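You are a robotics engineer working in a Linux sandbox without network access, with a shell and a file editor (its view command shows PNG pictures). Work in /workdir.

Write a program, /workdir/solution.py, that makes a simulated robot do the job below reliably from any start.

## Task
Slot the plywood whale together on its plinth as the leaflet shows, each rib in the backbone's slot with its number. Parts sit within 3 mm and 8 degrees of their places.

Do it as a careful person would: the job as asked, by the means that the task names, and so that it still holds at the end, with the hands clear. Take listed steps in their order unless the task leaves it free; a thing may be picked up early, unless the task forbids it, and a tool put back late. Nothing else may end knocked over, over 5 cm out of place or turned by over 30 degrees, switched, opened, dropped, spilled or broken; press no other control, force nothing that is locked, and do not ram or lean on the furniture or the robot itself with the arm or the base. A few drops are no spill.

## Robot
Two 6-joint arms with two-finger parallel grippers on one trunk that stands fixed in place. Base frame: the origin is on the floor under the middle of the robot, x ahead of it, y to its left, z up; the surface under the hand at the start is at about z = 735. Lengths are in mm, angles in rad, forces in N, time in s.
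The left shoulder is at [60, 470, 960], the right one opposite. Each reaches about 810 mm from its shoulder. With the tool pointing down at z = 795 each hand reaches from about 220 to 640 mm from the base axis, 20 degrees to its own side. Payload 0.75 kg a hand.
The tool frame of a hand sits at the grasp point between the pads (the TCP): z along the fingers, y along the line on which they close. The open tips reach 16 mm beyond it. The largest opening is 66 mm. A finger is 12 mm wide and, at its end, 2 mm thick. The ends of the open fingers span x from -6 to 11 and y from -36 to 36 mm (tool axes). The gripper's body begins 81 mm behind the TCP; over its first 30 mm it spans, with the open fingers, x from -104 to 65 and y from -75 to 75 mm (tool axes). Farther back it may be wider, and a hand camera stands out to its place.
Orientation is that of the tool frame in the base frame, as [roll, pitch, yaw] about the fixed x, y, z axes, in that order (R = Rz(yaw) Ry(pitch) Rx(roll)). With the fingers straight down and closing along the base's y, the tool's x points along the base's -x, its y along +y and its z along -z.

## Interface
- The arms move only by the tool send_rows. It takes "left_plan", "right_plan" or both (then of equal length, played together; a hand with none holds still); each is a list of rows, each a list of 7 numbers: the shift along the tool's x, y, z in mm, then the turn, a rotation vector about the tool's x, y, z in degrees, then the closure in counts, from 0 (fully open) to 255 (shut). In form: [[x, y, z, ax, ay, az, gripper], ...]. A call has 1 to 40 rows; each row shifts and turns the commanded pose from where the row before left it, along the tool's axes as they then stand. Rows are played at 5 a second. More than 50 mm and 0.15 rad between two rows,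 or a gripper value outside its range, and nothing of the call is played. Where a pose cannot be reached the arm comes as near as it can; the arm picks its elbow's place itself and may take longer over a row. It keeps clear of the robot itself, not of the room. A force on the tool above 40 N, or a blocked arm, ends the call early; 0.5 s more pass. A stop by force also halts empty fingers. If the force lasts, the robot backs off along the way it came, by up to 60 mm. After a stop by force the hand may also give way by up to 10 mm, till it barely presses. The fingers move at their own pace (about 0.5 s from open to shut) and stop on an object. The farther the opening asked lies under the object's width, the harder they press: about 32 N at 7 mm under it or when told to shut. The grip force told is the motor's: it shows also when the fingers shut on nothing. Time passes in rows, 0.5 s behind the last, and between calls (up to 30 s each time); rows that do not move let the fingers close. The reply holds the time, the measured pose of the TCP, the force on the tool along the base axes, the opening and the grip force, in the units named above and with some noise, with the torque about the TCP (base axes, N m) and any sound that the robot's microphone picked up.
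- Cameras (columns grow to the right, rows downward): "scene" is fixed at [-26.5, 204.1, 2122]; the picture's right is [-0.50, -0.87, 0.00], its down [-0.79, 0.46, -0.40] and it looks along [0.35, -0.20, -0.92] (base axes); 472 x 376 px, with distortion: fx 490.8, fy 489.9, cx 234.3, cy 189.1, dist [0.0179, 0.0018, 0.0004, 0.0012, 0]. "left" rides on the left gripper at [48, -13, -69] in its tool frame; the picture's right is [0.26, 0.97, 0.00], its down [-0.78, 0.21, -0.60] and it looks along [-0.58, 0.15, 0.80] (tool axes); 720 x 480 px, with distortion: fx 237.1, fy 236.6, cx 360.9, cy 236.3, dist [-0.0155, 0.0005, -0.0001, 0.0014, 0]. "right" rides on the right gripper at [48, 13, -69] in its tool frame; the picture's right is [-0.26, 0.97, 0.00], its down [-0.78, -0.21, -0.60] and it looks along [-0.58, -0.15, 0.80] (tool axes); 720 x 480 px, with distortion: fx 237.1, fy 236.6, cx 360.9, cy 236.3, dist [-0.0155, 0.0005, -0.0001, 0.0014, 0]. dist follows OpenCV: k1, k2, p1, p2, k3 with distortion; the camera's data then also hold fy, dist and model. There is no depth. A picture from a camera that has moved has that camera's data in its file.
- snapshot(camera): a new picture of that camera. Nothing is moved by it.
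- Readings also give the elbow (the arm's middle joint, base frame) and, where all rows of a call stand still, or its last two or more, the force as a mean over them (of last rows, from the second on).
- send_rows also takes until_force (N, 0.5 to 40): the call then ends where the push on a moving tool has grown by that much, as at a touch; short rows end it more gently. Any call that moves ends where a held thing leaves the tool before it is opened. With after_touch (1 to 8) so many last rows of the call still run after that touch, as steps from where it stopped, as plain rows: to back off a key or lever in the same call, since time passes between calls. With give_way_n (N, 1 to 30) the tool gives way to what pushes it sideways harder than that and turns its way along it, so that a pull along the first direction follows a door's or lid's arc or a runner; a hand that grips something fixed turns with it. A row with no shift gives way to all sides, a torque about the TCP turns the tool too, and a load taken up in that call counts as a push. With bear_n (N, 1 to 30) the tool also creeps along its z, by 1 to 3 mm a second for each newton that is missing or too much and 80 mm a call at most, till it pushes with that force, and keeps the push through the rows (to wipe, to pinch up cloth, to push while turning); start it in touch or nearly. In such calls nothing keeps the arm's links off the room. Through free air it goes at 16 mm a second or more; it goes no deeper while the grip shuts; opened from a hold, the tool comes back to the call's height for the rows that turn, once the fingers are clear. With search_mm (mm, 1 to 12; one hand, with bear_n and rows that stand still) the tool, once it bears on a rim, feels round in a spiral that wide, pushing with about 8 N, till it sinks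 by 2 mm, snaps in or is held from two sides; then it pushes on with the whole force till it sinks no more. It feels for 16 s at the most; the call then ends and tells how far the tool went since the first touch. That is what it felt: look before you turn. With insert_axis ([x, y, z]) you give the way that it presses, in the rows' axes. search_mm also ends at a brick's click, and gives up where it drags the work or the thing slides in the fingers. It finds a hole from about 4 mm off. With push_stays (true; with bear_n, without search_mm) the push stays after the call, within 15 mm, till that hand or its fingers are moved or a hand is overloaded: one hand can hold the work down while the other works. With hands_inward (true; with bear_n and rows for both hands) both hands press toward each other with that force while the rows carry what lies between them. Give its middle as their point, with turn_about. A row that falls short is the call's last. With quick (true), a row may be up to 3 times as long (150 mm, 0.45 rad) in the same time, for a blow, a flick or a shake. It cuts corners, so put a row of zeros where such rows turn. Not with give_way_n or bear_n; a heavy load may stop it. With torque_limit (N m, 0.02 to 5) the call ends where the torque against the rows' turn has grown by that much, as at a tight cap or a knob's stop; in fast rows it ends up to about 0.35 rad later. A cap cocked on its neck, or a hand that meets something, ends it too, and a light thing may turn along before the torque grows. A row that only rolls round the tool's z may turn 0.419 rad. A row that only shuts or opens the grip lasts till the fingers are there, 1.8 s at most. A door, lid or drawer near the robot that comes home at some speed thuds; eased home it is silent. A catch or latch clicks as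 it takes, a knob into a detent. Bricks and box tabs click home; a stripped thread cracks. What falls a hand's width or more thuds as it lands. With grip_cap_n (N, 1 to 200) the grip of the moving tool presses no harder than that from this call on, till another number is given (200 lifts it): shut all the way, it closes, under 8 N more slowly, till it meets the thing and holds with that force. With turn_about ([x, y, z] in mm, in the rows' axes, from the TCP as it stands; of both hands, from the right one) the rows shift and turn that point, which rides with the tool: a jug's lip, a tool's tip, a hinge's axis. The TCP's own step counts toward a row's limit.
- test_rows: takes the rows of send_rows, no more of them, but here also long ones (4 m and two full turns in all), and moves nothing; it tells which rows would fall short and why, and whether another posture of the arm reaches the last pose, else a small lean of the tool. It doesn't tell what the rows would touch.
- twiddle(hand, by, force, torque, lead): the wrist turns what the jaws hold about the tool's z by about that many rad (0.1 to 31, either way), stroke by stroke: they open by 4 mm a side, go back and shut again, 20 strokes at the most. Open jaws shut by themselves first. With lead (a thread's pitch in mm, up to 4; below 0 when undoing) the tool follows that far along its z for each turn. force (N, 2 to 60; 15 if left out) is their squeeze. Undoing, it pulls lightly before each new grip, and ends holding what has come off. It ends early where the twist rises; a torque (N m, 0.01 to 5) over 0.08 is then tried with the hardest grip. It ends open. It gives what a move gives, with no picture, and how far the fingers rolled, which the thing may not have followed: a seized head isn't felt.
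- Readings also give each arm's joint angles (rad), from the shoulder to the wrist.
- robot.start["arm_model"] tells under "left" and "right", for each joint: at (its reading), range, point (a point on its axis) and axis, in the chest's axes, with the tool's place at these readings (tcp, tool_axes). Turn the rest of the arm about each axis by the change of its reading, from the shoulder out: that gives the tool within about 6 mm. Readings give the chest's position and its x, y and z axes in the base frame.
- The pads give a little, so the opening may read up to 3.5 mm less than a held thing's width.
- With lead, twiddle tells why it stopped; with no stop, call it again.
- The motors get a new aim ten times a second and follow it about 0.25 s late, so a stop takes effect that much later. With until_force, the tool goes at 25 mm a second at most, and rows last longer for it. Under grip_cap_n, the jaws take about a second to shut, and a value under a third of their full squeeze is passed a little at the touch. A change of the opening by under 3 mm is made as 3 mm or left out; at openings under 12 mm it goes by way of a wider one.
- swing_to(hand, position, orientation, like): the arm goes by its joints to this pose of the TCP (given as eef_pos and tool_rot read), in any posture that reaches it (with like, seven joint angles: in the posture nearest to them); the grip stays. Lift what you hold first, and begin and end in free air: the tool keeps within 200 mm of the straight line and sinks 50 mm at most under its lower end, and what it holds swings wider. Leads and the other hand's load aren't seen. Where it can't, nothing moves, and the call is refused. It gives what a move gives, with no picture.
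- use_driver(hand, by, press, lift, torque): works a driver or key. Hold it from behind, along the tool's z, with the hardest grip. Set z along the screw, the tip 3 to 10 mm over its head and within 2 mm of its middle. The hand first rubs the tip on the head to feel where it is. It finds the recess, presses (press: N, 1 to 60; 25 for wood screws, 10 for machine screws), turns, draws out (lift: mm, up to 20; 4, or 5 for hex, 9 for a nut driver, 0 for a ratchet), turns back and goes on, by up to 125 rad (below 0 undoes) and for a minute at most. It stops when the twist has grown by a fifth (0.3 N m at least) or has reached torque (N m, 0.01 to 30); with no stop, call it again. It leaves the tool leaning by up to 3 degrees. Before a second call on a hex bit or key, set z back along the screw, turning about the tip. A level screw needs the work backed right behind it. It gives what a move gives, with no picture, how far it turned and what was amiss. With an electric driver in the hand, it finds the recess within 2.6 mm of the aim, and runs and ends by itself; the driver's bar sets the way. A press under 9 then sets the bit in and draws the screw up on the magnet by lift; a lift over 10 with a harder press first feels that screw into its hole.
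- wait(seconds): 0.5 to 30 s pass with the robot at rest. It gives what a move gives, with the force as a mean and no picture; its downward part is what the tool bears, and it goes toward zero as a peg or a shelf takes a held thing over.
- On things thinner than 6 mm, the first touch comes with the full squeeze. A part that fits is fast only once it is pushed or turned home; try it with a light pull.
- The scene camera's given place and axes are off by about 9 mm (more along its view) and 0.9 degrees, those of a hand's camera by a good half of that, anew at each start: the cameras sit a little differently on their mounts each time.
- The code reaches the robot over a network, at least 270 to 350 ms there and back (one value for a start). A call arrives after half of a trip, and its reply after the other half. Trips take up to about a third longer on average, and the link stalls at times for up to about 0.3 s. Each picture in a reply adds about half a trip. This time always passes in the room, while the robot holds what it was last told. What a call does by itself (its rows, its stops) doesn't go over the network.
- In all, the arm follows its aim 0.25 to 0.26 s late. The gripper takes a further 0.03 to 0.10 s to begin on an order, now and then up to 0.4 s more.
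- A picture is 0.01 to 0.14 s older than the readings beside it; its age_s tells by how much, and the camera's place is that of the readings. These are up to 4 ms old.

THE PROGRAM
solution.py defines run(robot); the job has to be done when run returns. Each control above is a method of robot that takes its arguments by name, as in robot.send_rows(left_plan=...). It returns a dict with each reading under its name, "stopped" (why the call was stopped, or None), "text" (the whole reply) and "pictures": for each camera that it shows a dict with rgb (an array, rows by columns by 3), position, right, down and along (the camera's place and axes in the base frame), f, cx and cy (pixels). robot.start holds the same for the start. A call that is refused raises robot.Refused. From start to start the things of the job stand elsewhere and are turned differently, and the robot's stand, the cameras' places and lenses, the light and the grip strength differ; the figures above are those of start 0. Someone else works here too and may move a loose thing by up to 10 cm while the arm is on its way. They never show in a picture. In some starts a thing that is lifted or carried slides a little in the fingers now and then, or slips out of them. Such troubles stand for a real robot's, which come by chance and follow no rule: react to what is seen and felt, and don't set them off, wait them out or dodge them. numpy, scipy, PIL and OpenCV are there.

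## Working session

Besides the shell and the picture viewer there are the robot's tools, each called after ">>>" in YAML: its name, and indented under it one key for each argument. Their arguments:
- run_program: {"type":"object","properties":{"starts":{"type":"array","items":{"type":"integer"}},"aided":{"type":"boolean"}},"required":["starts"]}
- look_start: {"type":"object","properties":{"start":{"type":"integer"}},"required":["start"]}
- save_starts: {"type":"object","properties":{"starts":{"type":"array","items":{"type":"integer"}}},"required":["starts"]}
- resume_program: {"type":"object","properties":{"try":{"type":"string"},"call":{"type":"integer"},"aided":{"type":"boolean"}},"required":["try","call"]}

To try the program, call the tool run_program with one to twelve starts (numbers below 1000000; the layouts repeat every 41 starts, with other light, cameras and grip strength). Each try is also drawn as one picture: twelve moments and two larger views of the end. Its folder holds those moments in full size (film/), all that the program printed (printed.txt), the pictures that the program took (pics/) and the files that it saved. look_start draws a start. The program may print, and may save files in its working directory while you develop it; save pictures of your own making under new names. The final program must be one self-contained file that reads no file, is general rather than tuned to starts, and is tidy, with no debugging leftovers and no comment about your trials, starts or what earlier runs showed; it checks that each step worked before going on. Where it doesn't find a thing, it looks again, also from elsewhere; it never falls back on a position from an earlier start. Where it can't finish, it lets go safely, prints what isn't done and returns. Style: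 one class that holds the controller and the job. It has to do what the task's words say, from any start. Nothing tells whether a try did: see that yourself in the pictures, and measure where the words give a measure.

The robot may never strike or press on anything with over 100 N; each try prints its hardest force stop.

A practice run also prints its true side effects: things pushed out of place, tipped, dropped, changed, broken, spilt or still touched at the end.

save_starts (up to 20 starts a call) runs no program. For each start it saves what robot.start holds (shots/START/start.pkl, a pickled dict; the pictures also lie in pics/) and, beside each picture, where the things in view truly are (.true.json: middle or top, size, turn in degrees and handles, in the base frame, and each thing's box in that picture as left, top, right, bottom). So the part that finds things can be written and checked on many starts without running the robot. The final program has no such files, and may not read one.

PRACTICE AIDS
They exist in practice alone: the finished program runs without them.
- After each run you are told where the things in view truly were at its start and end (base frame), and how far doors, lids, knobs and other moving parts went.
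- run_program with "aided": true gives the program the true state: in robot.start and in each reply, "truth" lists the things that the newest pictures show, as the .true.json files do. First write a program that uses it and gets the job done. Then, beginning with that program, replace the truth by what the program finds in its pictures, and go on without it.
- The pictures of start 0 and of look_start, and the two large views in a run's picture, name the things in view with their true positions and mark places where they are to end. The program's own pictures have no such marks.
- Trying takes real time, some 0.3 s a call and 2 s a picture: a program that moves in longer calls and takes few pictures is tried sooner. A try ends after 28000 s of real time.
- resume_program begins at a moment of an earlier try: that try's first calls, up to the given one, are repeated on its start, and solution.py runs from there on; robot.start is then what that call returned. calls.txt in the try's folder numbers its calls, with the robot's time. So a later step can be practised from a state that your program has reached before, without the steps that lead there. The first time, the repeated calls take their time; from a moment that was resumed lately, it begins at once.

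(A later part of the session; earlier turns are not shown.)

```bash
cd /workdir && ls && wc -l src/* && cat build.sh ed.py && cat src/a_geom.py src/b_model.py
```

```text
F.pkl
G6.pkl
ba2.py
base.py
bone.pkl
bone2.pkl
build.sh
cal.pkl
cal2.pkl
cams.pkl
dev.py
ed.py
ex_a.py
ex_b.py
ex_c.py
ex_d.py
ex_e.py
ex_f.py
exp
fake.py
fing.pkl
fluke.pkl
held.pkl
id1.py
id2.py
id3.py
id4.py
id5.py
ja.py
jp.py
kin.py
lg.sh
lib.py
mounts.pkl
old
parts.pkl
parts.py
pics
pl.py
rackfr.pkl
rk.py
runs
shots
shp.py
sl.py
sm.sh
solution.py
src
ss.py
st.py
start0
t.py
t2.py
t3.py
t4.py
v
vw.py
worlds.pkl
  299 src/a_geom.py
  261 src/b_model.py
  310 src/c_vision.py
  335 src/d_core.py
  108 src/e_plan.py
  345 src/f_job.py
   52 src/x_log.py
 1710 total
#!/bin/bash
cd /workdir; cat src/[a-w]_*.py > solution.py; for f in "$@"; do cat $f >> solution.py; done; python -c "import ast;ast.parse(open('solution.py').read())"
def sub(f,a,b,n=1):
    f='/workdir/src/'+f; s=open(f).read(); assert s.count(a)>=1,(f,a); open(f,'w').write(s.replace(a,b) if n==0 else s.replace(a,b,n))
def cut(f,a,b,new):
    f='/workdir/src/'+f; s=open(f).read(); i=s.index(a); j=s.index(b,i+1) if b else len(s); open(f,'w').write(s[:i]+new+s[j:])
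from functools import lru_cache
from heapq import heappop, heappush
from itertools import product
from types import SimpleNamespace as Record

import cv2
import numpy as np
from scipy.linalg import block_diag
from scipy.optimize import least_squares
from scipy.spatial.transform import Rotation


# ---------------------------------------------------------------- poses (4 x 4 matrices, mm)

def rot(vector):
    """Rotation matrix of a rotation vector (rad)."""
    return cv2.Rodrigues(np.array(vector, float))[0]


def rotvec(matrix):
    return Rotation.from_matrix(matrix[:3, :3]).as_rotvec()


def pose(shift=(0, 0, 0), rotation=None):
    out = np.eye(4)
    out[:3, 3] = shift
    if rotation is not None:
        out[:3, :3] = rotation
    return out


def move(x=0.0, y=0.0, z=0.0):
    return pose((x, y, z))


def turn(axis, degrees):
    return pose(rotation=rot(np.radians(degrees) * np.eye(3)["xyz".index(axis)]))


def inv(p):
    return pose(-p[:3, :3].T @ p[:3, 3], p[:3, :3].T)


def twist(six):
    """Pose of a shift (mm) and a rotation vector (rad)."""
    return pose(six[:3], rot(six[3:]))


def untwist(p):
    return np.r_[p[:3, 3], rotvec(p)]


def adjoint(p):
    """Turns a twist in the axes of p into the same twist in the axes that p is given in."""
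    out = np.zeros((6, 6))
    out[:3, :3] = out[3:, 3:] = p[:3, :3]
    out[:3, 3:] = np.cross(p[:3, 3], p[:3, :3].T).T
    return out


def between(a, b, share):
    return pose(a[:3, 3] + share * (b[:3, 3] - a[:3, 3]), a[:3, :3] @ rot(share * rotvec(inv(a) @ b)))


def apart(a, b):
    """How far two poses differ, in mm at a hand's length from their origin."""
    return np.linalg.norm(untwist(inv(a) @ b) * (1, 1, 1, 150, 150, 150))


def apply(p, points):
    return np.asarray(points, float) @ p[:3, :3].T + p[:3, 3]


def spread(shift, degrees):
    """Standard deviations of a twist from those of its shift (mm) and its turn (degrees)."""
    return np.r_[np.ones(3) * shift, np.radians(np.ones(3) * degrees)]


def heading(p):
    """Direction of a pose's x axis on the table, in degrees."""
    return np.degrees(np.arctan2(p[1, 0], p[0, 0]))


def level(p, z):
    """The upright pose at height z that is nearest to p."""
    return move(p[0, 3], p[1, 3], z) @ turn("z", heading(p))


DOWN = turn("y", 180)


def facing(target, distance, yaw=0.0, pitch=0.0, roll=0.0):
    """Tool pose that points at the target from a distance: straight down unless pitched or rolled."""
    return move(*target) @ turn("z", yaw) @ turn("y", -pitch) @ turn("x", roll) @ DOWN @ move(z=-distance)


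# ---------------------------------------------------------------- arm kinematics

def arm_geometry(model, chest):
    """Link lengths of an arm: waist, shoulder, elbow and a wrist whose three axes meet."""
    shoulder, elbow, wrist, tcp = apply(chest, [*np.array(model["point"])[[1, 3, 5]], model["tcp"]])
    upper = np.linalg.norm(elbow - shoulder)
    return Record(shoulder=shoulder, upper=upper, fore=np.linalg.norm(wrist - elbow),
                  hand=np.linalg.norm(tcp - wrist), limits=np.delete(model["range"], 2, 0),
                  crook=np.arccos((elbow - shoulder)[2] / upper) - model["at"][1])


def joint_frames(arm, joints):
    """The frame behind each joint, and last the tool's."""
    waist, shoulder, elbow, roll, pitch, spin = np.degrees(joints)
    crook = np.degrees(arm.crook)
    frames = [move(*arm.shoulder) @ turn("z", -waist)]
    for link in (turn("y", shoulder + crook), move(z=arm.upper) @ turn("y", elbow - crook),
                 move(z=arm.fore) @ turn("z", -roll), turn("y", pitch), turn("z", -spin), move(z=arm.hand)):
        frames.append(frames[-1] @ link)
    return frames


def tool_at(arm, joints):
    return joint_frames(arm, joints)[-1]


def wrist_offset(arm, tool):
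    return tool[:3, 3] - arm.hand * tool[:3, 2] - arm.shoulder


def joints_for(arm, tool):
    """Joint angles for a tool pose; the arm stretches toward one that is too far."""
    x, y, z = offset = wrist_offset(arm, tool)
    far = np.linalg.norm(offset)
    bend = np.arccos(np.clip((far ** 2 - arm.upper ** 2 - arm.fore ** 2) / (2 * arm.upper * arm.fore), -1, 1))
    waist = -np.arctan2(y, x)
    slope = np.arctan2(np.hypot(x, y), z) - np.arctan2(arm.fore * np.sin(bend), arm.upper + arm.fore * np.cos(bend))
    wrist = rot((0, -slope - bend, 0)) @ rot((0, 0, waist)) @ tool[:3, :3]
    return np.array([waist, slope - arm.crook, bend + arm.crook, -np.arctan2(wrist[1, 2], wrist[0, 2]),
                     np.arccos(np.clip(wrist[2, 2], -1, 1)), -np.arctan2(wrist[2, 1], -wrist[2, 0])])


def reach_margin(arm, tool):
    """How far (mm, or hundredths of a radian) a tool pose lies inside what the arm does well."""
    joints = joints_for(arm, tool)
    room = np.minimum(joints - arm.limits[:, 0], arm.limits[:, 1] - joints)
    far = np.linalg.norm(wrist_offset(arm, tool))
    return min(arm.upper + arm.fore - 4 - far, far - 230, 100 * (room.min() - 0.06), 100 * (joints[4] - 0.3))


def raised(arm, tool, height):
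    """A tool pose lifted, and drawn in toward the shoulder if it were out of reach otherwise."""
    tool = move(z=height) @ tool
    x, y, z = wrist_offset(arm, tool)
    keep = min(1, np.sqrt((arm.upper + arm.fore - 4) ** 2 - z * z) / np.hypot(x, y))
    return move(x * (keep - 1), y * (keep - 1)) @ tool


def joint_axes(arm, joints):
    """How the tool twists with each joint."""
    frames = joint_frames(arm, joints)
    axes = [adjoint(inv(frames[-1]) @ frame)[:, axis] for frame, axis in zip(frames, (5, 4, 4, 5, 4, 5))]
    return np.transpose(axes) * (-1, 1, 1, -1, 1, -1)


def true_tool(arm, reading, errors):
    """Where the tool truly is at a reading, and how it twists with each of the arm's errors.

    These are a twist of the tool, a twist of the stand, the joints' zeros and the joints' sag.
    """
    joints = joints_for(arm, reading)
    axes = joint_axes(arm, joints)
    sag = np.r_[reading[2, :3], np.cross((0, 0, -100), reading[2, :3])] @ axes / 400
    stand = adjoint(inv(reading) @ move(*arm.shoulder))
    bent = inv(tool_at(arm, joints)) @ tool_at(arm, joints + errors[12:18] + sag * errors[18:])
    tool = reading @ twist(stand @ errors[6:12]) @ bent @ twist(errors[:6])
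    return tool, np.hstack([np.eye(6), stand, axes, axes * sag])


ARM_ERRORS = np.r_[spread(1.5, 1), spread(1.5, 0.2), 0.01, 0.012, 0.012, 0.05, 0.05, 0.05, np.full(6, 0.01)]

# The soft joints: how far (rad) each trails its aim by friction, what share of that it makes up
# during a call, and how far the aim itself is off at each move.
FRICTION = np.array([0.0035, 0.015, 0.008, 0.0024, 0.0024, 0.0026])
CREEP = np.array([0.14, 0.05, 0.1, 0.1, 0.1, 0.1])
JITTER = spread(0.55, 0.11)


def even_draws(count, size):
    """Normal draws whose mean is exactly zero and whose covariance is exactly one."""
    half = np.linalg.qr(np.random.default_rng(0).normal(size=(count // 2, size)))[0]
    return np.vstack([half, -half]) * np.sqrt(count / 2)


DRAWS = even_draws(80, 18)


def joint_cases(arm, joints):
    """Likely cases of an arm's sag and friction, and of the jitter of a move that ends at these angles."""
    habits = arm.habits + DRAWS[:, :12] @ np.linalg.cholesky(arm.doubt).T
    axes = joint_axes(arm, joints) / JITTER[:, None]
    jitter = DRAWS[:, 12:] @ axes @ np.linalg.inv(axes.T @ axes + np.eye(6) / 0.04 ** 2)
    return Record(habits=habits, offset=habits[:, :6] + jitter, friction=abs(habits[:, 6:]))


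def come_to_rest(cases, joints, commands):
    """Where the joints end in each case, when they start at these angles and are given these commands."""
    for command in commands:
        aim = command + cases.offset
        joints = np.clip(joints, aim - cases.friction, aim + cases.friction)
    return joints + CREEP * (aim - joints)


def learn_habits(arm, path, joints):
    """Corrects an arm's sag and friction by the angles that it has reached in free air.

    The path holds the angles that it started at, and then its commands.
    """
    far = np.linalg.norm(path[-1] - path[0])
    kept = np.r_[np.ones(6), np.full(6, np.exp(-0.3 * far - 0.01))]
    arm.habits = arm.habits * kept + (1 - kept) * np.tile(FRICTION, 2)
    drift = np.r_[np.full(6, 0.0002 ** 2 + (0.015 * far) ** 2), (1 - kept[6:] ** 2) * (FRICTION / 7) ** 2]
    arm.doubt = arm.doubt * np.outer(kept, kept) + np.diag(drift)
    cases = joint_cases(arm, path[-1])
    ends = come_to_rest(cases, path[0], path[1:])
    both = np.cov(np.c_[cases.habits, ends].T, bias=True)
    gain = both[:12, 12:] @ np.linalg.inv(1.2 * both[12:, 12:] + np.eye(6) * 0.0012 ** 2)
    arm.habits = arm.habits + gain @ (joints - ends.mean(0))
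    arm.doubt = arm.doubt - gain @ both[12:, :12]


# ---------------------------------------------------------------- meshes

def mesh(points, faces, materials):
    points = np.array(points, float)
    normals = np.array([np.cross(points[f], np.roll(points[f], -1, 0)).sum(0) for f in faces])
    sides = {}
    for k, face in enumerate(faces):
        for a, b in zip(face, np.roll(face, -1)):
            sides.setdefault((min(a, b), max(a, b)), []).append(k)
    return Record(points=points, faces=[np.array(f) for f in faces], materials=np.array(materials),
                  normals=normals / np.linalg.norm(normals, axis=1)[:, None],
                  first=np.array([f[0] for f in faces]), edges=np.array(list(sides)),
                  edge_faces=np.array([(s[0], s[-1]) for s in sides.values()]))


def edge_points(shape, spacing):
    a, b = shape.points[shape.edges.T]
    return np.vstack([np.linspace(p, q, int(np.linalg.norm(q - p) / spacing) + 1, endpoint=False) for p, q in zip(a, b)])


def gap(shape, points):
    """Least distance of points from a convex mesh (or a little less); negative if one is inside."""
    offsets = np.einsum("ij,ij->i", shape.normals, shape.points[shape.first])
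    return (shape.normals @ points.T - offsets[:, None]).max(0).min(initial=np.inf)


def anticlockwise(outline):
    outline = np.array(outline, float)
    return outline if cv2.contourArea(outline.astype("f4"), True) > 0 else outline[::-1]


def loft(low, high, cap, rim, marks=()):
    """Solid between two outlines in space; marks are (outline, material) patches upon it."""
    n = len(low)
    points = [*low, *high]
    faces = [list(range(n - 1, -1, -1)), list(range(n, 2 * n))]
    faces += [[k, (k + 1) % n, n + (k + 1) % n, n + k] for k in range(n)]
    materials = [cap, cap] + [rim] * n
    for outline, material in marks:
        faces.append(list(range(len(points), len(points) + len(outline))))
        points += list(outline)
        materials.append(material)
    return mesh(points, faces, materials)


def slab(outline, low, high, cap, rim, marks=(), frame=np.eye(4)):
    """An outline in x and y drawn out along z, with flat marks on both faces."""
    def at(shape, z):
        return apply(frame, np.c_[anticlockwise(shape), np.full(len(shape), z)])
    patches = [(at(shape, high + 0.05), material) for shape, material in marks]
    patches += [(at(shape, low - 0.05)[::-1], material) for shape, material in marks]
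    return loft(at(outline, low), at(outline, high), cap, rim, patches)


def joined(*shapes):
    starts = np.cumsum([0] + [len(shape.points) for shape in shapes])
    return mesh(np.vstack([shape.points for shape in shapes]),
                [face + start for shape, start in zip(shapes, starts) for face in shape.faces],
                np.concatenate([shape.materials for shape in shapes]))


def box(x0, x1, y0, y1, corner=0.0):
    if not corner:
        return [(x0, y0), (x1, y0), (x1, y1), (x0, y1)]
    return [(x0 + corner, y0), (x1 - corner, y0), (x1, y0 + corner), (x1, y1 - corner),
            (x1 - corner, y1), (x0 + corner, y1), (x0, y1 - corner), (x0, y0 + corner)]


def mirrored(half):
    """A whole outline from its right half."""
    return list(half) + [(-x, y) for x, y in reversed(half) if x]



# ---------------------------------------------------------------- the kit, as measured (mm)

UNKNOWN, HIDDEN, BLACK, PLY, BURNT, BLUE, WHITE, CHERRY, GREY, SEA, TEAL, SKY, TABLE, INK = range(14)
PALETTE = np.array([(90, 90, 90), (12, 12, 12), (14, 13, 12), (175, 140, 90), (62, 40, 28), (52, 82, 120),
                    (175, 165, 152), (170, 115, 76), (116, 108, 100), (42, 68, 145), (32, 122, 112),
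                    (88, 122, 168), (66, 60, 56), (30, 20, 14)], float)
TABLE_TOP = 735.0
UPRIGHT = turn("x", 90)


def plate(outline, face, rim=BURNT, marks=()):
    """A part cut from 6 mm sheet: it stands in the x-z plane, its foot at z = 0."""
    return slab(outline, -3, 3, face, rim, marks, UPRIGHT)


def block(x0, x1, y0, y1, z0, z1, material=HIDDEN):
    return slab(box(x0, x1, y0, y1), z0, z1, material, material)


def bounding_box(shape):
    return block(*np.c_[shape.points.min(0), shape.points.max(0)].ravel())


def mouth(x, y, length, width):
    return box(x - length / 2, x + length / 2, y - width / 2, y + width / 2), INK


def notch(x, edge, end):
    """The outline of a slot with a flared mouth, from left to right."""
    throat = edge + np.sign(end - edge) * 4
    return [(x - 5.1, edge), (x - 3.15, throat), (x - 3.15, end), (x + 3.15, end), (x + 3.15, throat), (x + 5.1, edge)]


def tab(length, depth):
    return [(length / 2 - 1.5, 0), (length / 2, 2), (length / 2, depth)]


TAB_DEPTH = 14.0
RIB_SIZES = [(52, 67.2), (58, 74.4), (62, 80.2), (64, 83), (62, 81), (59.2, 77.2), (55, 72.7), (50, 67),
             (45.2, 60.5), (40, 54.1), (36, 48.5), (32, 42.9)]
RIB_SLOT_SHARE = 0.461
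RIB_SLOTS = [(-148 + 24 * k, 32.4 if k > 8 else 34, 17.2 + 1.35 * max(k - 8, 0)) for k in range(12)]
LEG_SLOTS = {"front leg": -88, "hind leg": 32}


def rib_outline(number):
    width, height = RIB_SIZES[number - 1]
    angles = np.radians([-57, -43, -28, -14, *np.linspace(0, 90, 8)])
    rise = np.where(angles < 0, -0.545, 0.53) * abs(np.sin(angles)) ** 0.84
    side = np.c_[width / 2 * np.round(np.cos(angles), 9) ** 0.84, height * np.round(0.47 + rise, 3)].tolist()
    if number == 3:
        side[1:5] = [(26.4, 13.6), (36.2, 14.3), (69, 9), (61.5, 21.8), (31.2, 40.2)]
    return mirrored(notch(0, 0, RIB_SLOT_SHARE * height)[3:] + side)


WAVE = mirrored(tab(100, TAB_DEPTH) + [(70, TAB_DEPTH)] + [
    (70 - k * 70 / 12, (25.2, 26.1, 28, 31.2, 36)[min(k % 8, 8 - k % 8)]) for k in range(13)])
NAME_PLATE = mirrored(tab(70, TAB_DEPTH) + [(48, TAB_DEPTH), (48, 30), (44, 34)])
LEG = mirrored(tab(44, TAB_DEPTH) + [(28, TAB_DEPTH), (28, 18), (15.1, 34.2), (13.2, 86)] + notch(0, 86, 72.3)[:2:-1])
SPOUT = mirrored(notch(0, 0, 14)[3:] + [(11.5, 0), (11.5, 22.6), (7.6, 34), (13, 43.3), (22.1, 39.8), (25.2, 48.2),
                                        (17.1, 57.2), (7.2, 54.4), (0, 64.2)])
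FLUKE = mirrored([(0, -19.3), (8.9, -18.8), (22, -16.1), (41, -3.2), (53.9, 22), (32.1, 19.2), (13, 12.3), (0, 16.1)])
BACKBONE = ([(-155, 0), (-158, -8.2), (-170, -16.2), (-190, -18.2), (-212, -15.2), (-229, -5.3), (-236.3, 10),
             (-238.5, 29.3), (-230.5, 48.9), (-214.7, 60)] + notch(-188.1, 62, 48)
            + [(-170, 62), (-161, 52), (-157, 36)] + [point for slot in RIB_SLOTS for point in notch(*slot)]
            + [(140, 32), (164.8, 40.2), (176, 52.1), (182.8, 52.1), (182.8, 63.5), (184.6, 66), (195.4, 66),
               (197.2, 63.5), (197.2, 52.1), (204.2, 52.1), (197.6, 39.2), (177.8, 24.7), (149, 14.5), (45, 0)]
            + notch(32, 0, 7.8)[::-1] + notch(-88, 0, 7.8)[::-1])
EYE = [(-184.6 + 4 * np.cos(a), 26 + 4 * np.sin(a)) for a in np.arange(12) * np.pi / 6]

OUTLINES = {"name plate": NAME_PLATE, "teal wave": WAVE, "blue wave": WAVE, "front leg": LEG, "hind leg": LEG,
            "backbone": BACKBONE, **{f"rib {k}": rib_outline(k) for k in range(1, 13)}, "fluke": FLUKE, "spout": SPOUT}
LOOKS = {"name plate": (BLACK, BLACK), "teal wave": (TEAL, TEAL), "blue wave": (SEA, SEA), "front leg": (PLY,),
         "hind leg": (PLY,), "backbone": (PLY, BURNT, [(EYE, INK)]), "spout": (WHITE,),
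         "fluke": (SKY, BURNT, [mouth(0, 0, 7.8, 15.8)]),
         **{f"rib {k + 1}": ((PLY, BLUE, WHITE)[k % 3],) for k in range(12)}}
RACKS = {"left rack": {"blue wave": (0, -135), "rib 1": (46, -81), "spout": (-46, -81), "rib 2": (46, -27),
                       "rib 6": (-46, -27), "rib 3": (0, 27), "rib 4": (46, 81), "rib 5": (-46, 81),
                       "front leg": (0, 135)},
         "right rack": {"name plate": (0, -135), "teal wave": (0, -81), "rib 10": (46, -27), "rib 12": (-46, -27),
                        "rib 11": (46, 27), "rib 9": (-46, 27), "rib 7": (46, 81), "rib 8": (-46, 81),
                        "hind leg": (0, 135)}}
RACK_DEPTH = 12.5
BRACKET = mirrored([(21.9, 5.5), (21.9, 19.2), (12.2, 35.3)])


def face_points(name, spacing):
    """A grid on both faces of a part."""
    outline = np.array(OUTLINES[name], "f4")
    grid = product(*[np.arange(low, high, spacing) for low, high in zip(outline.min(0), outline.max(0))])
    return np.array([(x, y, z) for x, z in grid if cv2.pointPolygonTest(outline, (x, z), False) >= 0 for y in (-3, 3)])


def rack_mouth(name, x, y):
    points = edge_points(SHAPES[name], 0.5)
    return mouth(x, y, 2 * points[points[:, 2] < RACK_DEPTH, 0].max() + 0.5, 6.5)


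SHAPES = {name: plate(outline, *LOOKS[name]) for name, outline in OUTLINES.items()}
SHAPES.update({rack: slab(box(-92, 92, -158, 158, 8), 0, 16.3, GREY, GREY,
                          [rack_mouth(name, x, y) for name, (x, y) in slots.items()])
               for rack, slots in RACKS.items()})
SHAPES["plinth"] = slab(box(-165, 165, -63, 63, 14), 0, 20, CHERRY, BURNT,
                        [mouth(-78, 46.9, 102.5, 8.55), mouth(78, 46.9, 102.5, 8.55), mouth(60, -50, 72.5, 8.6),
                         *[mouth(x, 0, 8.6, 46.5) for x in LEG_SLOTS.values()]])
SHAPES["rest"] = joined(slab(box(-158.2, 42.2, -24.2, 24.2, 5.4), 0, 5.5, PLY, BURNT),
                        *[slab(BRACKET, -5.9, 5.9, PLY, BURNT, (), move(x) @ turn("z", 90) @ UPRIGHT) for x in (-124, 8)])
SHAPES["block"] = block(-32, 32, -11, 11, 0, 17.6)
SHAPES["leaflet"] = slab(box(-280, 280, 0, 304), -100, 0, HIDDEN, HIDDEN, (), turn("x", 60))
SHAPES["trunk"] = block(-200, 178, -600, 600, -300, -130)
CONVEX = ("plinth", "left rack", "right rack", "leaflet", "trunk")
EDGE_POINTS = {name: edge_points(shape, 8 if name in CONVEX else 3) for name, shape in SHAPES.items()}
SKIN_POINTS = {**EDGE_POINTS, **{name: np.vstack([EDGE_POINTS[name], face_points(name, 4)]) for name in OUTLINES}}

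# Where each part waits, and how deep it sits there.
STORES = {name: (rack, move(x, y, 4), RACK_DEPTH) for rack, slots in RACKS.items() for name, (x, y) in slots.items()}
STORES["backbone"] = ("rest", move(z=21.5), 14)
STORES["fluke"] = ("block", move(z=20.6) @ turn("x", -90), 0)

# Where each part belongs, in the leaflet's order, and how far above that it meets the mouths of its slots.
ACROSS = turn("z", 90)
SEATS = {"name plate": ("plinth", move(60, -50, 8), (12,)),
         "teal wave": ("plinth", move(78, 46.9, 8), (12,)),
         "blue wave": ("plinth", move(-78, 46.9, 8), (12,)),
         **{leg: ("plinth", move(x, 0, 8) @ ACROSS, (12,)) for leg, x in LEG_SLOTS.items()},
         "backbone": ("plinth", move(z=71.8), (22, 8)),
         **{f"rib {k + 1}": ("backbone", move(x, 0, end - RIB_SLOT_SHARE * size[1]) @ ACROSS,
                             (edge - end + RIB_SLOT_SHARE * size[1], RIB_SLOT_SHARE * size[1], edge - end))
            for k, ((x, edge, end), size) in enumerate(zip(RIB_SLOTS, RIB_SIZES))},
         "fluke": ("backbone", move(190, 0, 55.1) @ turn("z", -90) @ turn("x", -90), (14,)),
         "spout": ("backbone", move(-188.1, 0, 32) @ ACROSS, (30, 15))}

# Parts that would tip the backbone off its legs, the hand that keeps it down meanwhile, and where.
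STEADY = {**dict.fromkeys(("rib 1", "rib 2", "rib 3"), ("right", "backbone", (32, 0, 34))),
          **dict.fromkeys(("rib 9", "rib 10", "rib 11", "rib 12", "fluke"), ("left", "rib 4", (0, 0, RIB_SIZES[3][1]))),
          "spout": ("right", "rib 8", (0, 0, RIB_SIZES[7][1]))}


# ---------------------------------------------------------------- the hand, in the tool's frame

def finger(side, material):
    tip = [(-2.46, 0.05, 16.5), (7.46, 0, 16), (7.46, 1.8, 16), (-2.46, 1.8, 16.5)]
    root = [(-23.1, 5.75, -40), (18.35, 6.2, -40), (18.35, 26.95, -40), (-23.1, 26.95, -40)]
    return loft(*[(np.array(ring) * (1, side, 1))[::side] for ring in (root, tip)], material, material)


def knuckle(side, reach):
    front = [(-20, 3, -22), (16, 3, -22), (16, 13 + reach / 4.5, -22), (-20, 13 + reach / 4.5, -22)]
    back = [(-30, 2, -78), (28, 2, -78), (28, reach, -78), (-30, reach, -78)]
    return loft(*[(np.array(ring) * (1, side, 1))[::side] for ring in (back, front)], HIDDEN, HIDDEN)


# A finger as it is, as it masks the hand camera's view, and as it shows there.
JAWS = {(side, kind): (finger(side, material), knuckle(side, reach)) for side in (1, -1)
        for kind, material, reach in (("solid", HIDDEN, 32), ("mask", HIDDEN, 68), ("shown", BLACK, 68))}
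PALM = [block(-32, 32, -75, 75, -120, -78), block(-106, -30, -28, 28, -158, -88),
        block(30, 66, -26, 26, -100, -58), block(-36, 36, -36, 36, -235, -120)]
PAD = move(2.5, 0, 8)


def jaws(opening, kind):
    return [(shape, move(y=side * opening / 2)) for side in (1, -1) for shape in JAWS[side, kind]]


def hand_solids(opening, kind="solid"):
    return jaws(opening, kind) + [(shape, np.eye(4)) for shape in PALM]


@lru_cache(maxsize=64)
def hand_points(opening):
    return np.vstack([apply(place, edge_points(shape, 8)) for shape, place in hand_solids(opening)])


# ---------------------------------------------------------------- ways to hold a part

def face_anchors(name):
    """Points of a part that the fingers may aim at, each with a cost."""
    if name == "backbone":
        return [((x, 8), ((x + 64) / 25) ** 2) for x in (-64, -40, -88, -16, -112, -136)]
    if "wave" in name:
        return [((x, 22), abs(x) / 50) for x in (0, -47, 47, -60, 60)]
    if name == "name plate":
        return [((x, 20), abs(x) / 50) for x in (0, -30, 30)]
    if name == "fluke":
        return [((x, 4), 1) for x in (-30, 30)]
    height = max(z for _, z in OUTLINES[name])
    return [((0, share * height), cost) for share, cost in ((0.6, 0), (0.4, 0.3))]


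def face_grasps(name):
    """Pad poses in a part's frame with a finger on each face, leaning in the part's plane."""
    outline = np.array(OUTLINES[name], "f4")
    hull = cv2.convexHull(outline) if "leg" in name or "rib" in name and name != "rib 3" else outline
    for anchor, cost in face_anchors(name):
        for lean in (0, -15, 15, -30, 30, -45, 45, -60, 60, -75, 75, -105, 105):
            back = np.array([np.sin(np.radians(lean)), np.cos(np.radians(lean))])
            edge = max(far for far in range(-20, 80) if cv2.pointPolygonTest(hull, tuple(anchor + far * back), False) >= 0)
            for depth, more in ((9, 0), (5.5, 1.5), (2, 4)):
                x, z = anchor + (edge - depth) * back
                yield move(x, 0, z) @ turn("y", lean) @ DOWN, 6.0, 22.0, cost + more + (lean / 35) ** 2


def edge_grasps(name):
    """Pad poses in a part's frame with a finger on each of two opposite edges, tilted out of its plane."""
    if name == "fluke":
        for tilt in (0, -20, 20, -40, 40):
            for cant in (0, -6, 6, -12, 12):
                sin, cos = np.sin(np.radians(cant)), np.cos(np.radians(cant))
                pad = move(z=-1.6) @ turn("x", -90 - cant) @ turn("y", tilt) @ move(z=abs(17.7 * abs(sin) - 3 * cos) - 5.5)
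                yield pad, 35.4 * cos + 6 * abs(sin), 12.0, (tilt / 35) ** 2 + (cant / 8) ** 2
        return
    if name == "backbone":
        for x in (-52, -76, -28, -100, -4, -124):
            for tilt in (-25, 25, -36, 36, -45, 45, -54, 54, -63, 63):
                pad = move(x, 0, 25.5) @ turn("x", tilt) @ move(z=8.3) @ ACROSS @ DOWN
                yield pad, 41.7, 2.2, 4 + ((x + 64) / 25) ** 2 + (tilt / 45) ** 2
        return
    if "leg" in name:
        holds = [(0, 76, 27.1, 14, 1.5)]
    elif "rib" in name and name != "rib 3":
        width, height = RIB_SIZES[int(name[4:]) - 1]
        holds = [(0, 0.47 * height + up, width, min(12, 66 - width), 3 + abs(up - 1) / 3) for up in (1, 4, -6)]
    else:
        holds = []
    for x, z, width, slack, cost in holds:
        for tilt in (0, -12, 12, -24, 24, -36, 36, -50, 50, -70, 70):
            yield move(x, 0, z) @ turn("x", tilt) @ ACROSS @ DOWN, width, slack, cost + (tilt / 35) ** 2


def narrows(name):
    """Where a part that lies flat is taken across: a point, the direction in degrees, and the width there."""
    if "rib" in name:
        width, height = RIB_SIZES[int(name[4:]) - 1]
        return [(0, 47 if name == "rib 3" else 0.47 * height, 0, width)]
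    return {"plate": [(x, 17, 90, 34) for x in (0, -22, 22)],
            "wave": [(0, 18, 90, 36), (-23.3, 13, 90, 26), (23.3, 13, 90, 26)],
            "leg": [(0, 45, 0, 29.6), (0, 76, 0, 27.2)],
            "backbone": [(x, 17, 90, 34) for x in (-64, -40, -16, -112)],
            "fluke": [(0, -1.6, 90, 35.4)],
            "spout": [(0, 16, 0, 23), (0, 31, 0, 19.5)]}[name.split()[-1]]


def flat_grasps(name):
    """Pad poses in a part's frame with the fingertips beside two edges, down at the face that it lies on."""
    for (x, z, across, width), face, tilt in product(narrows(name), (-90, 90), (0, -20, 20, -35, 35)):
        back = 8.3 + (5 * abs(np.sin(np.radians(tilt))) - 2.7) / np.cos(np.radians(tilt))
        pad = move(x, 0, z) @ turn("y", across) @ turn("x", face) @ ACROSS @ turn("y", tilt) @ move(z=-back)
        yield pad, width, min(14, 66 - width), 12 + (tilt / 20) ** 2


def grasps_of(name):
    """Each way to hold a part: the tool's pose in its frame, the width held, the room to open beyond that,
    and whether the fingers must come and go along their own length."""
    for kind in (face_grasps, edge_grasps, flat_grasps):
        axial = kind is flat_grasps or kind is edge_grasps and name in ("backbone", "fluke")
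        for (pad, width, slack, cost), flip in product(kind(name), (0, 180)):
            tool = pad @ turn("z", flip) @ inv(PAD)
            if min(gap(shape, apply(inv(tool @ place), EDGE_POINTS[name])) for shape, place in hand_solids(width + 2)) > -0.3:
                yield Record(tool=tool, width=width, slack=slack, cost=cost, axial=axial)
```

```bash
cd /workdir && cat src/c_vision.py
```

```text
# ---------------------------------------------------------------- pictures

NEAR = 12.0


def make_view(picture):
    """A picture with its lens; `pose` is the camera's pose as the robot gives it."""
    axes = np.array([picture["right"], picture["down"], picture["along"]], float).T
    rgb = np.asarray(picture["rgb"], "f4")
    return Record(rgb=rgb, size=np.array(rgb.shape[1::-1]),
                  pose=pose(picture["position"], Rotation.from_matrix(axes).as_matrix()),
                  focal=np.array([picture["f"], picture.get("fy", picture["f"])]),
                  centre=np.array([picture["cx"], picture["cy"]]),
                  dist=np.array(picture.get("dist", np.zeros(5)), float))


def project(view, points):
    """Undistorted pixels of points in the camera's frame."""
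    return points[..., :2] / np.maximum(points[..., 2:], 1e-3) * view.focal + view.centre


def colours_at(view, pixels):
    """The picture's colours at a 2-D array of undistorted pixels."""
    x, y = np.moveaxis(np.clip((pixels - view.centre) / view.focal, -3, 3), -1, 0)
    k1, k2, p1, p2 = view.dist[:4]
    r2 = x * x + y * y
    radial = 1 + k1 * r2 + k2 * r2 * r2
    u = (x * radial + 2 * p1 * x * y + p2 * (r2 + 2 * x * x)) * view.focal[0] + view.centre[0]
    v = (y * radial + p1 * (r2 + 2 * y * y) + 2 * p2 * x * y) * view.focal[1] + view.centre[1]
    return cv2.remap(view.rgb, u.astype("f4"), v.astype("f4"), cv2.INTER_LINEAR,
                     borderMode=cv2.BORDER_REPLICATE)


def clip_near(polygon):
    out = []
    for a, b in zip(polygon, np.roll(polygon, -1, 0)):
        if a[2] >= NEAR:
            out.append(a)
        if (a[2] >= NEAR) != (b[2] >= NEAR):
            out.append(a + (b - a) * (NEAR - a[2]) / (b[2] - a[2]))
    return np.array(out)


def render(view, bodies):
    """Which face of which body each pixel shows; bodies are (mesh, pose in the camera's frame)."""
    width, height = view.size
    face_at = np.zeros((height, width), np.int32)
    nearness = np.zeros((height, width), "f4")
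    columns, rows = np.arange(width, dtype="f4"), np.arange(height, dtype="f4")[:, None]
    planes, materials, shades, starts = [np.zeros((1, 3))], [[UNKNOWN]], [[1.0]], []
    count = 1
    for shape, place in bodies:
        points = apply(place, shape.points)
        normals = shape.normals @ place[:3, :3].T
        offsets = np.einsum("ij,ij->i", normals, points[shape.first])
        plane = normals / np.minimum(offsets, -1e-6)[:, None]
        plane[:, :2] /= view.focal
        plane[:, 2] -= plane[:, :2] @ view.centre
        pixels = project(view, points)
        ahead = points[:, 2] >= NEAR
        outside = (pixels.max(0) < 0).any() or (pixels.min(0) > view.size).any()
        for k in np.flatnonzero(offsets < -1e-3) if ahead.any() and not outside else ():
            face = shape.faces[k]
            if not ahead[face].any():
                continue
            outline = pixels[face] if ahead[face].all() else project(view, clip_near(points[face]))
            x0, y0 = np.maximum(outline.min(0), 0).astype(int)
            x1, y1 = np.minimum(outline.max(0) + 2, view.size).astype(int)
            if x1 <= x0 or y1 <= y0:
                continue
            mask = np.zeros((y1 - y0, x1 - x0), np.uint8)
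            cv2.fillPoly(mask, [np.round((outline - (x0, y0)) * 16).astype(np.int32)], 1, shift=4)
            a, b, c = plane[k].astype("f4")
            near = np.minimum(a * columns[x0:x1] + b * rows[y0:y1] + c,
                              1 / max(points[face, 2].min(), NEAR) * 1.001)
            front = (mask > 0) & (near > nearness[y0:y1, x0:x1])
            nearness[y0:y1, x0:x1][front] = near[front]
            face_at[y0:y1, x0:x1][front] = count + k
        starts.append(count)
        count += len(plane)
        planes.append(plane)
        materials.append(shape.materials)
        shades.append(0.45 + 0.55 * np.maximum(normals @ view.pose[2, :3], 0))
    return Record(face_at=face_at, planes=np.vstack(planes), starts=starts,
                  materials=np.concatenate(materials), shades=np.concatenate(shades))


def edge_samples(view, bodies, wanted, spacing):
    """Points on the visible edges of the wanted bodies, with the materials on either side."""
    drawn = render(view, bodies)
    found = []
    for index in wanted:
        shape, place = bodies[index]
        points = apply(place, shape.points)
        a, b = points[shape.edges[:, 0]], points[shape.edges[:, 1]]
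        depth = np.maximum(np.minimum(a[:, 2], b[:, 2]), 50)
        counts = np.clip(np.round(np.linalg.norm(b - a, axis=1) * view.focal[0] / depth / spacing), 1, 90)
        counts = counts.astype(int)
        edge = np.repeat(np.arange(len(a)), counts)
        share = (np.arange(len(edge)) - np.repeat(np.cumsum(counts) - counts, counts) + 0.5) / counts[edge]
        along = (b - a)[edge]
        spot = a[edge] + along * share[:, None]
        pixel = project(view, spot)
        tangent = project(view, spot + 1e-3 * along) - pixel
        length = np.linalg.norm(tangent, axis=1) + 1e-12
        normal = tangent[:, ::-1] * (1, -1) / length[:, None]
        keep = (spot[:, 2] > NEAR) & (pixel > 7).all(1) & (pixel < view.size - 8).all(1) & (length > 2e-3)
        keep &= (length * 1e3 / counts[edge] > 0.4 * spacing) | (np.arange(len(edge)) % 2 == 0)
        edge, spot, pixel, normal = edge[keep], spot[keep], pixel[keep], normal[keep]
        beside = np.round(pixel[:, None] + normal[:, None] * np.array([-2.8, -1.6, 1.6, 2.8])[:, None]).astype(int)
        faces = drawn.face_at[beside[..., 1], beside[..., 0]]
        material = drawn.materials[faces]
        own = shape.edge_faces[edge] + drawn.starts[index]
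        keep = (faces[:, 1:3, None] == own[:, None]).any((1, 2))
        near = np.einsum("nkj,nj->nk", drawn.planes[faces[:, 1:3]], np.c_[pixel, np.ones(len(pixel))])
        keep &= (near * spot[:, 2:] < 1.004).all(1)
        keep &= (material[:, 0] == material[:, 1]) & (material[:, 2] == material[:, 3])
        keep &= (material[:, 1] != material[:, 2]) & (material != HIDDEN).all(1)
        found.append((spot[keep], pixel[keep], normal[keep], material[keep, 1:3],
                      drawn.shades[faces[keep, 1:3]], np.full(keep.sum(), index)))
    spot, pixel, normal, sides, shades, body = [np.concatenate(column) for column in zip(*found)]
    first, second = np.moveaxis(PALETTE[sides] * shades[..., None], 1, 0)
    size = np.linalg.norm(second - first, axis=1) + 1e-6
    sure = np.clip(size / (0.3 * np.linalg.norm(first + second, axis=1)) - 0.3, 0, 1) * (sides != UNKNOWN).all(1)
    return Record(spot=spot, pixel=pixel, normal=normal, sides=sides, shades=shades, body=body,
                  step=(second - first) / size[:, None], sure=sure)


def tint(colour):
    """Hue of a colour, drawn toward grey where it is too dark to tell."""
    logs = np.log(colour + 14.0)
    return np.stack([logs[..., 0] - logs[..., 1], logs[..., 2] - logs[..., 1]], -1)


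def likeness(colour, material, light):
    """How well colours fit a material (0 to 1), whatever the shade that it lies in."""
    expected = PALETTE[material]
    ratio = (colour.sum(-1) + 6) / (expected.sum(-1) + 6)
    shade = np.clip(ratio, 0.3 * light, 1.7)
    miss = ((tint(colour) - tint(expected * shade[..., None])) ** 2).sum(-1) / 0.2 ** 2
    miss = miss + (np.log(ratio / shade) / 0.3) ** 2
    return np.where(material == UNKNOWN, 0.6, np.exp(-0.5 * miss))


def edge_candidates(view, samples, reach, keep=4):
    """The best few colour steps on each sample's normal: their offsets (px) and scores."""
    steps = np.arange(-reach - 3, reach + 4)
    line = samples.pixel[:, None] + samples.normal[:, None] * steps[:, None]
    across = samples.normal[:, None, ::-1] * (1, -1)
    profile = sum(colours_at(view, line + across * k) for k in (-1, 0, 1)) / 3
    before, after = profile[:, :-4], profile[:, 4:]
    slope = profile[:, 3:-1] - profile[:, 1:-3]
    size = np.linalg.norm(slope, axis=-1)
    agree = np.einsum("ntc,nc->nt", slope, samples.step) / (size + 1e-6)
    sure = samples.sure[:, None]
    agree = (1 - sure) * (0.8 + 0.2 * agree) + sure * np.clip(0.35 + 0.9 * agree, 0, 1)
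    contrast = size / (7 + 0.08 * np.linalg.norm(before + after, axis=-1) / 2)
    score = contrast ** 2 / (1 + contrast ** 2) * agree
    for side, colour in enumerate((before, after)):
        score *= 0.2 + 0.8 * likeness(colour, samples.sides[:, side, None], samples.shades[:, side, None])
    low, mid, high = size[:, :-2], size[:, 1:-1], size[:, 2:]
    score = np.where((mid >= low) & (mid > high), score[:, 1:-1], 0)
    offset = steps[3:-3] + 0.5 * (high - low) / np.maximum(2 * mid - low - high, 1e-6)
    best = np.argsort(-score, 1)[:, :keep]
    score = np.take_along_axis(score, best, 1)
    return np.where(score > 0, np.take_along_axis(offset, best, 1), 0), score


def sensitivity(view, samples, frame):
    """How far each sample moves along its normal (px) under a twist of the given frame."""
    gain = samples.normal * view.focal / samples.spot[:, 2:]
    pull = np.c_[gain, -(gain * samples.spot[:, :2]).sum(1) / samples.spot[:, 2]] @ frame[:3, :3]
    return np.c_[pull, np.cross(apply(inv(frame), samples.spot), pull)]


SAMPLE_WEIGHT = 0.25


def settle(jacobian, offset, score, start, widths):
    """Robust least squares on the candidates, with a unit prior on every parameter."""
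    now = start.copy()
    for width in widths:
        miss = offset - (jacobian @ (now - start))[:, None]
        weight = score * np.exp(-0.5 * (miss / width) ** 2)
        weight /= weight.sum(1, keepdims=True) + 0.12
        weight *= SAMPLE_WEIGHT / width ** 2
        info = (jacobian.T * weight.sum(1)) @ jacobian + np.eye(len(now))
        now = now + np.linalg.solve(info, jacobian.T @ (weight * miss).sum(1) - now)
    return now, info


def support(offset, score, shift, width):
    return (score * np.exp(-0.5 * ((offset - shift[:, None]) / width) ** 2)).max(1)


def best_start(jacobian, offset, score, start, reach):
    """Tries many draws from the prior and settles the most promising of them."""
    draws = np.random.default_rng(0).normal(size=(200 * reach, len(start))) - start
    draws[0] = 0
    grid = np.arange(-reach - 1, reach + 2)
    table = (score[:, None] * np.exp(-0.5 * ((offset[:, None] - grid[:, None]) / (1.5 + reach / 16)) ** 2)).max(2)
    table[:, [0, -1]] = 0
    some = np.arange(0, len(score), max(1, len(score) // 300))
    cells = np.clip(np.round(draws @ jacobian[some].T).astype(int) + reach + 1, 0, len(grid) - 1)
    results = []
    for k in [0, *np.argsort(-table[some, cells].sum(1))[:9]]:
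        shifted = offset - (jacobian @ draws[k])[:, None]
        now, _ = settle(jacobian, shifted, score, start + draws[k], np.geomspace(3 + reach / 10, 1, 10))
        merit = support(offset, score, jacobian @ (now - start), 1.2).sum() - now @ now
        results.append((merit, now))
    return max(results, key=lambda result: result[0])[1]


def refine(view, bodies, wanted, slopes, state, reach):
    """One round of laying the wanted bodies' edges on the picture's, looking at most `reach` px aside.

    slopes[k] tells how body k twists with each of the unknowns, which now stand at `state`.
    """
    samples = edge_samples(view, bodies, wanted, 4 if reach < 8 else 6)
    samples.state, samples.info, samples.hit, samples.reach = state, np.eye(len(state)), np.zeros(0, bool), 3
    if not len(samples.spot):
        return samples
    jacobian = np.zeros((len(samples.spot), len(state)))
    for k in wanted:
        jacobian[samples.body == k] = sensitivity(view, samples, bodies[k][1])[samples.body == k] @ slopes[k]
    reach = samples.reach = int(min(reach, 5 + 3.5 * np.percentile(np.linalg.norm(jacobian, axis=1), 90)))
    offset, score = edge_candidates(view, samples, reach, 4 + reach // 12)
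    if reach >= 8:
        samples.state = best_start(jacobian, offset, score, state, reach)
    else:
        widths = (2.5, 2, 1.5, 1.2, 1, 1, 0.8, 0.8) if reach > 3 else (1.2, 1, 0.8, 0.7, 0.6, 0.6)
        samples.state, samples.info = settle(jacobian, offset, score, state, widths)
    samples.shift = jacobian @ (samples.state - state)
    samples.hit = support(offset, score, samples.shift, 1.0) > 0.12
    return samples


def flattened(view, plane, half, cell):
    """The picture as it lies on a plane (given in the camera's frame), and where the plane is in it."""
    x, y = np.meshgrid(*[np.arange(-n, n + 1) * cell for n in half])
    points = apply(plane, np.dstack([x, y, 0 * x]))
    pixels = project(view, points)
    return colours_at(view, pixels), (points[..., 2] > NEAR) & (pixels > 0).all(2) & (pixels < view.size - 1).all(2)


def template(eye, bodies, plane, half, cell):
    """How bodies on the table would look from the eye, flattened on a plane (all in the base frame)."""
    along = plane[:3, 3] - eye
    distance = np.linalg.norm(along)
    aim = pose(eye, Rotation.align_vectors([along], [(0, 0, 1)])[0].as_matrix())
    size = int(2.6 * np.hypot(*half))
    view = Record(size=np.array([size, size]), focal=np.full(2, distance / cell), centre=np.full(2, size / 2),
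                  dist=np.zeros(5), pose=aim)
    drawn = render(view, [(shape, inv(aim) @ place) for shape, place in bodies])
    colours = PALETTE[np.where(drawn.materials == UNKNOWN, TABLE, drawn.materials)]
    view.rgb = cv2.GaussianBlur(colours[drawn.face_at].astype("f4"), (0, 0), 0.9)
    return flattened(view, inv(aim) @ plane, half, cell)[0]


def vivid(picture):
    """A picture in which hue counts for more than brightness."""
    roots = np.sqrt(picture)
    return 4 * roots - 3 * roots.mean(2, keepdims=True)


def best_match(view, eye, bodies, middle, span, angles, cell):
    """Slides and turns the bodies over the table about `middle`; gives the best likeness and move."""
    points = np.vstack([apply(inv(middle) @ place, shape.points) for shape, place in bodies])
    half = ((abs(points[:, :2]).max(0) + 12) / cell).astype(int)
    model = vivid(template(eye[:3, 3], bodies, middle, half, cell))
    slide = int(span / cell)
    best = (-1.0, np.eye(4))
    for angle in angles:
        plane = middle @ turn("z", angle)
        picture, inside = flattened(view, inv(eye) @ plane, half + slide, cell)
        picture[~inside] = PALETTE[TABLE]
        scores = cv2.matchTemplate(vivid(picture) + grain(picture.shape), model, cv2.TM_CCOEFF_NORMED)
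        _, score, _, at = cv2.minMaxLoc(scores)
        if score > best[0]:
            best = (score, plane @ move(*(np.array(at) - slide) * cell) @ inv(middle))
    return best


def grain(shape):
    """A little noise, so that a blank stretch of table is like nothing."""
    return np.random.default_rng(0).normal(0, 0.35, shape).astype("f4")


def lying_place(view, eye, bodies, name, middle):
    """Where a part most likely lies flat about `middle`, by its colour where none of the bodies has that colour."""
    material, cell, half = LOOKS[name][0], 2.0, (100, 100) if name != "backbone" else (200, 200)
    plane, drawn = middle @ move(z=6), render(view, [(shape, inv(eye) @ place) for shape, place in bodies])
    taken = cv2.dilate((drawn.materials[drawn.face_at] == material).astype("f4"), np.ones((5, 5)))
    picture, inside = flattened(view, inv(eye) @ plane, half, cell)
    taken = flattened(Record(**{**vars(view), "rgb": taken}), inv(eye) @ plane, half, cell)[0]
    like = (likeness(picture, np.full(inside.shape, material), 1.0) * inside * (1 - taken)).astype("f4")
    outline = np.insert(OUTLINES[name], 1, 0, axis=1)
    centre = move(*-(outline.min(0) + outline.max(0)) / 2)
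    size = int(np.linalg.norm(apply(centre, outline), axis=1).max() / cell) + 6
    best = (-np.inf, None)
    for angle, face in product(np.arange(0, 360, 500 / size ** 1.2), (90, -90) if name == "backbone" else (90,)):
        lying, mask = turn("z", angle) @ turn("x", face) @ centre, np.zeros((2 * size + 1, 2 * size + 1), "u1")
        cv2.fillPoly(mask, [np.round(apply(lying, outline)[:, :2] / cell + size).astype(np.int32)], 1)
        ring = cv2.dilate(mask, np.ones((7, 7), "u1")) - mask
        _, score, _, at = cv2.minMaxLoc(cv2.filter2D(like, -1, (mask / mask.sum() - ring / ring.sum()).astype("f4"),
                                                     borderType=cv2.BORDER_CONSTANT))
        if score > best[0]:
            best = (score, middle @ move(*(np.array(at) - half) * cell, 3) @ lying)
    return best
```

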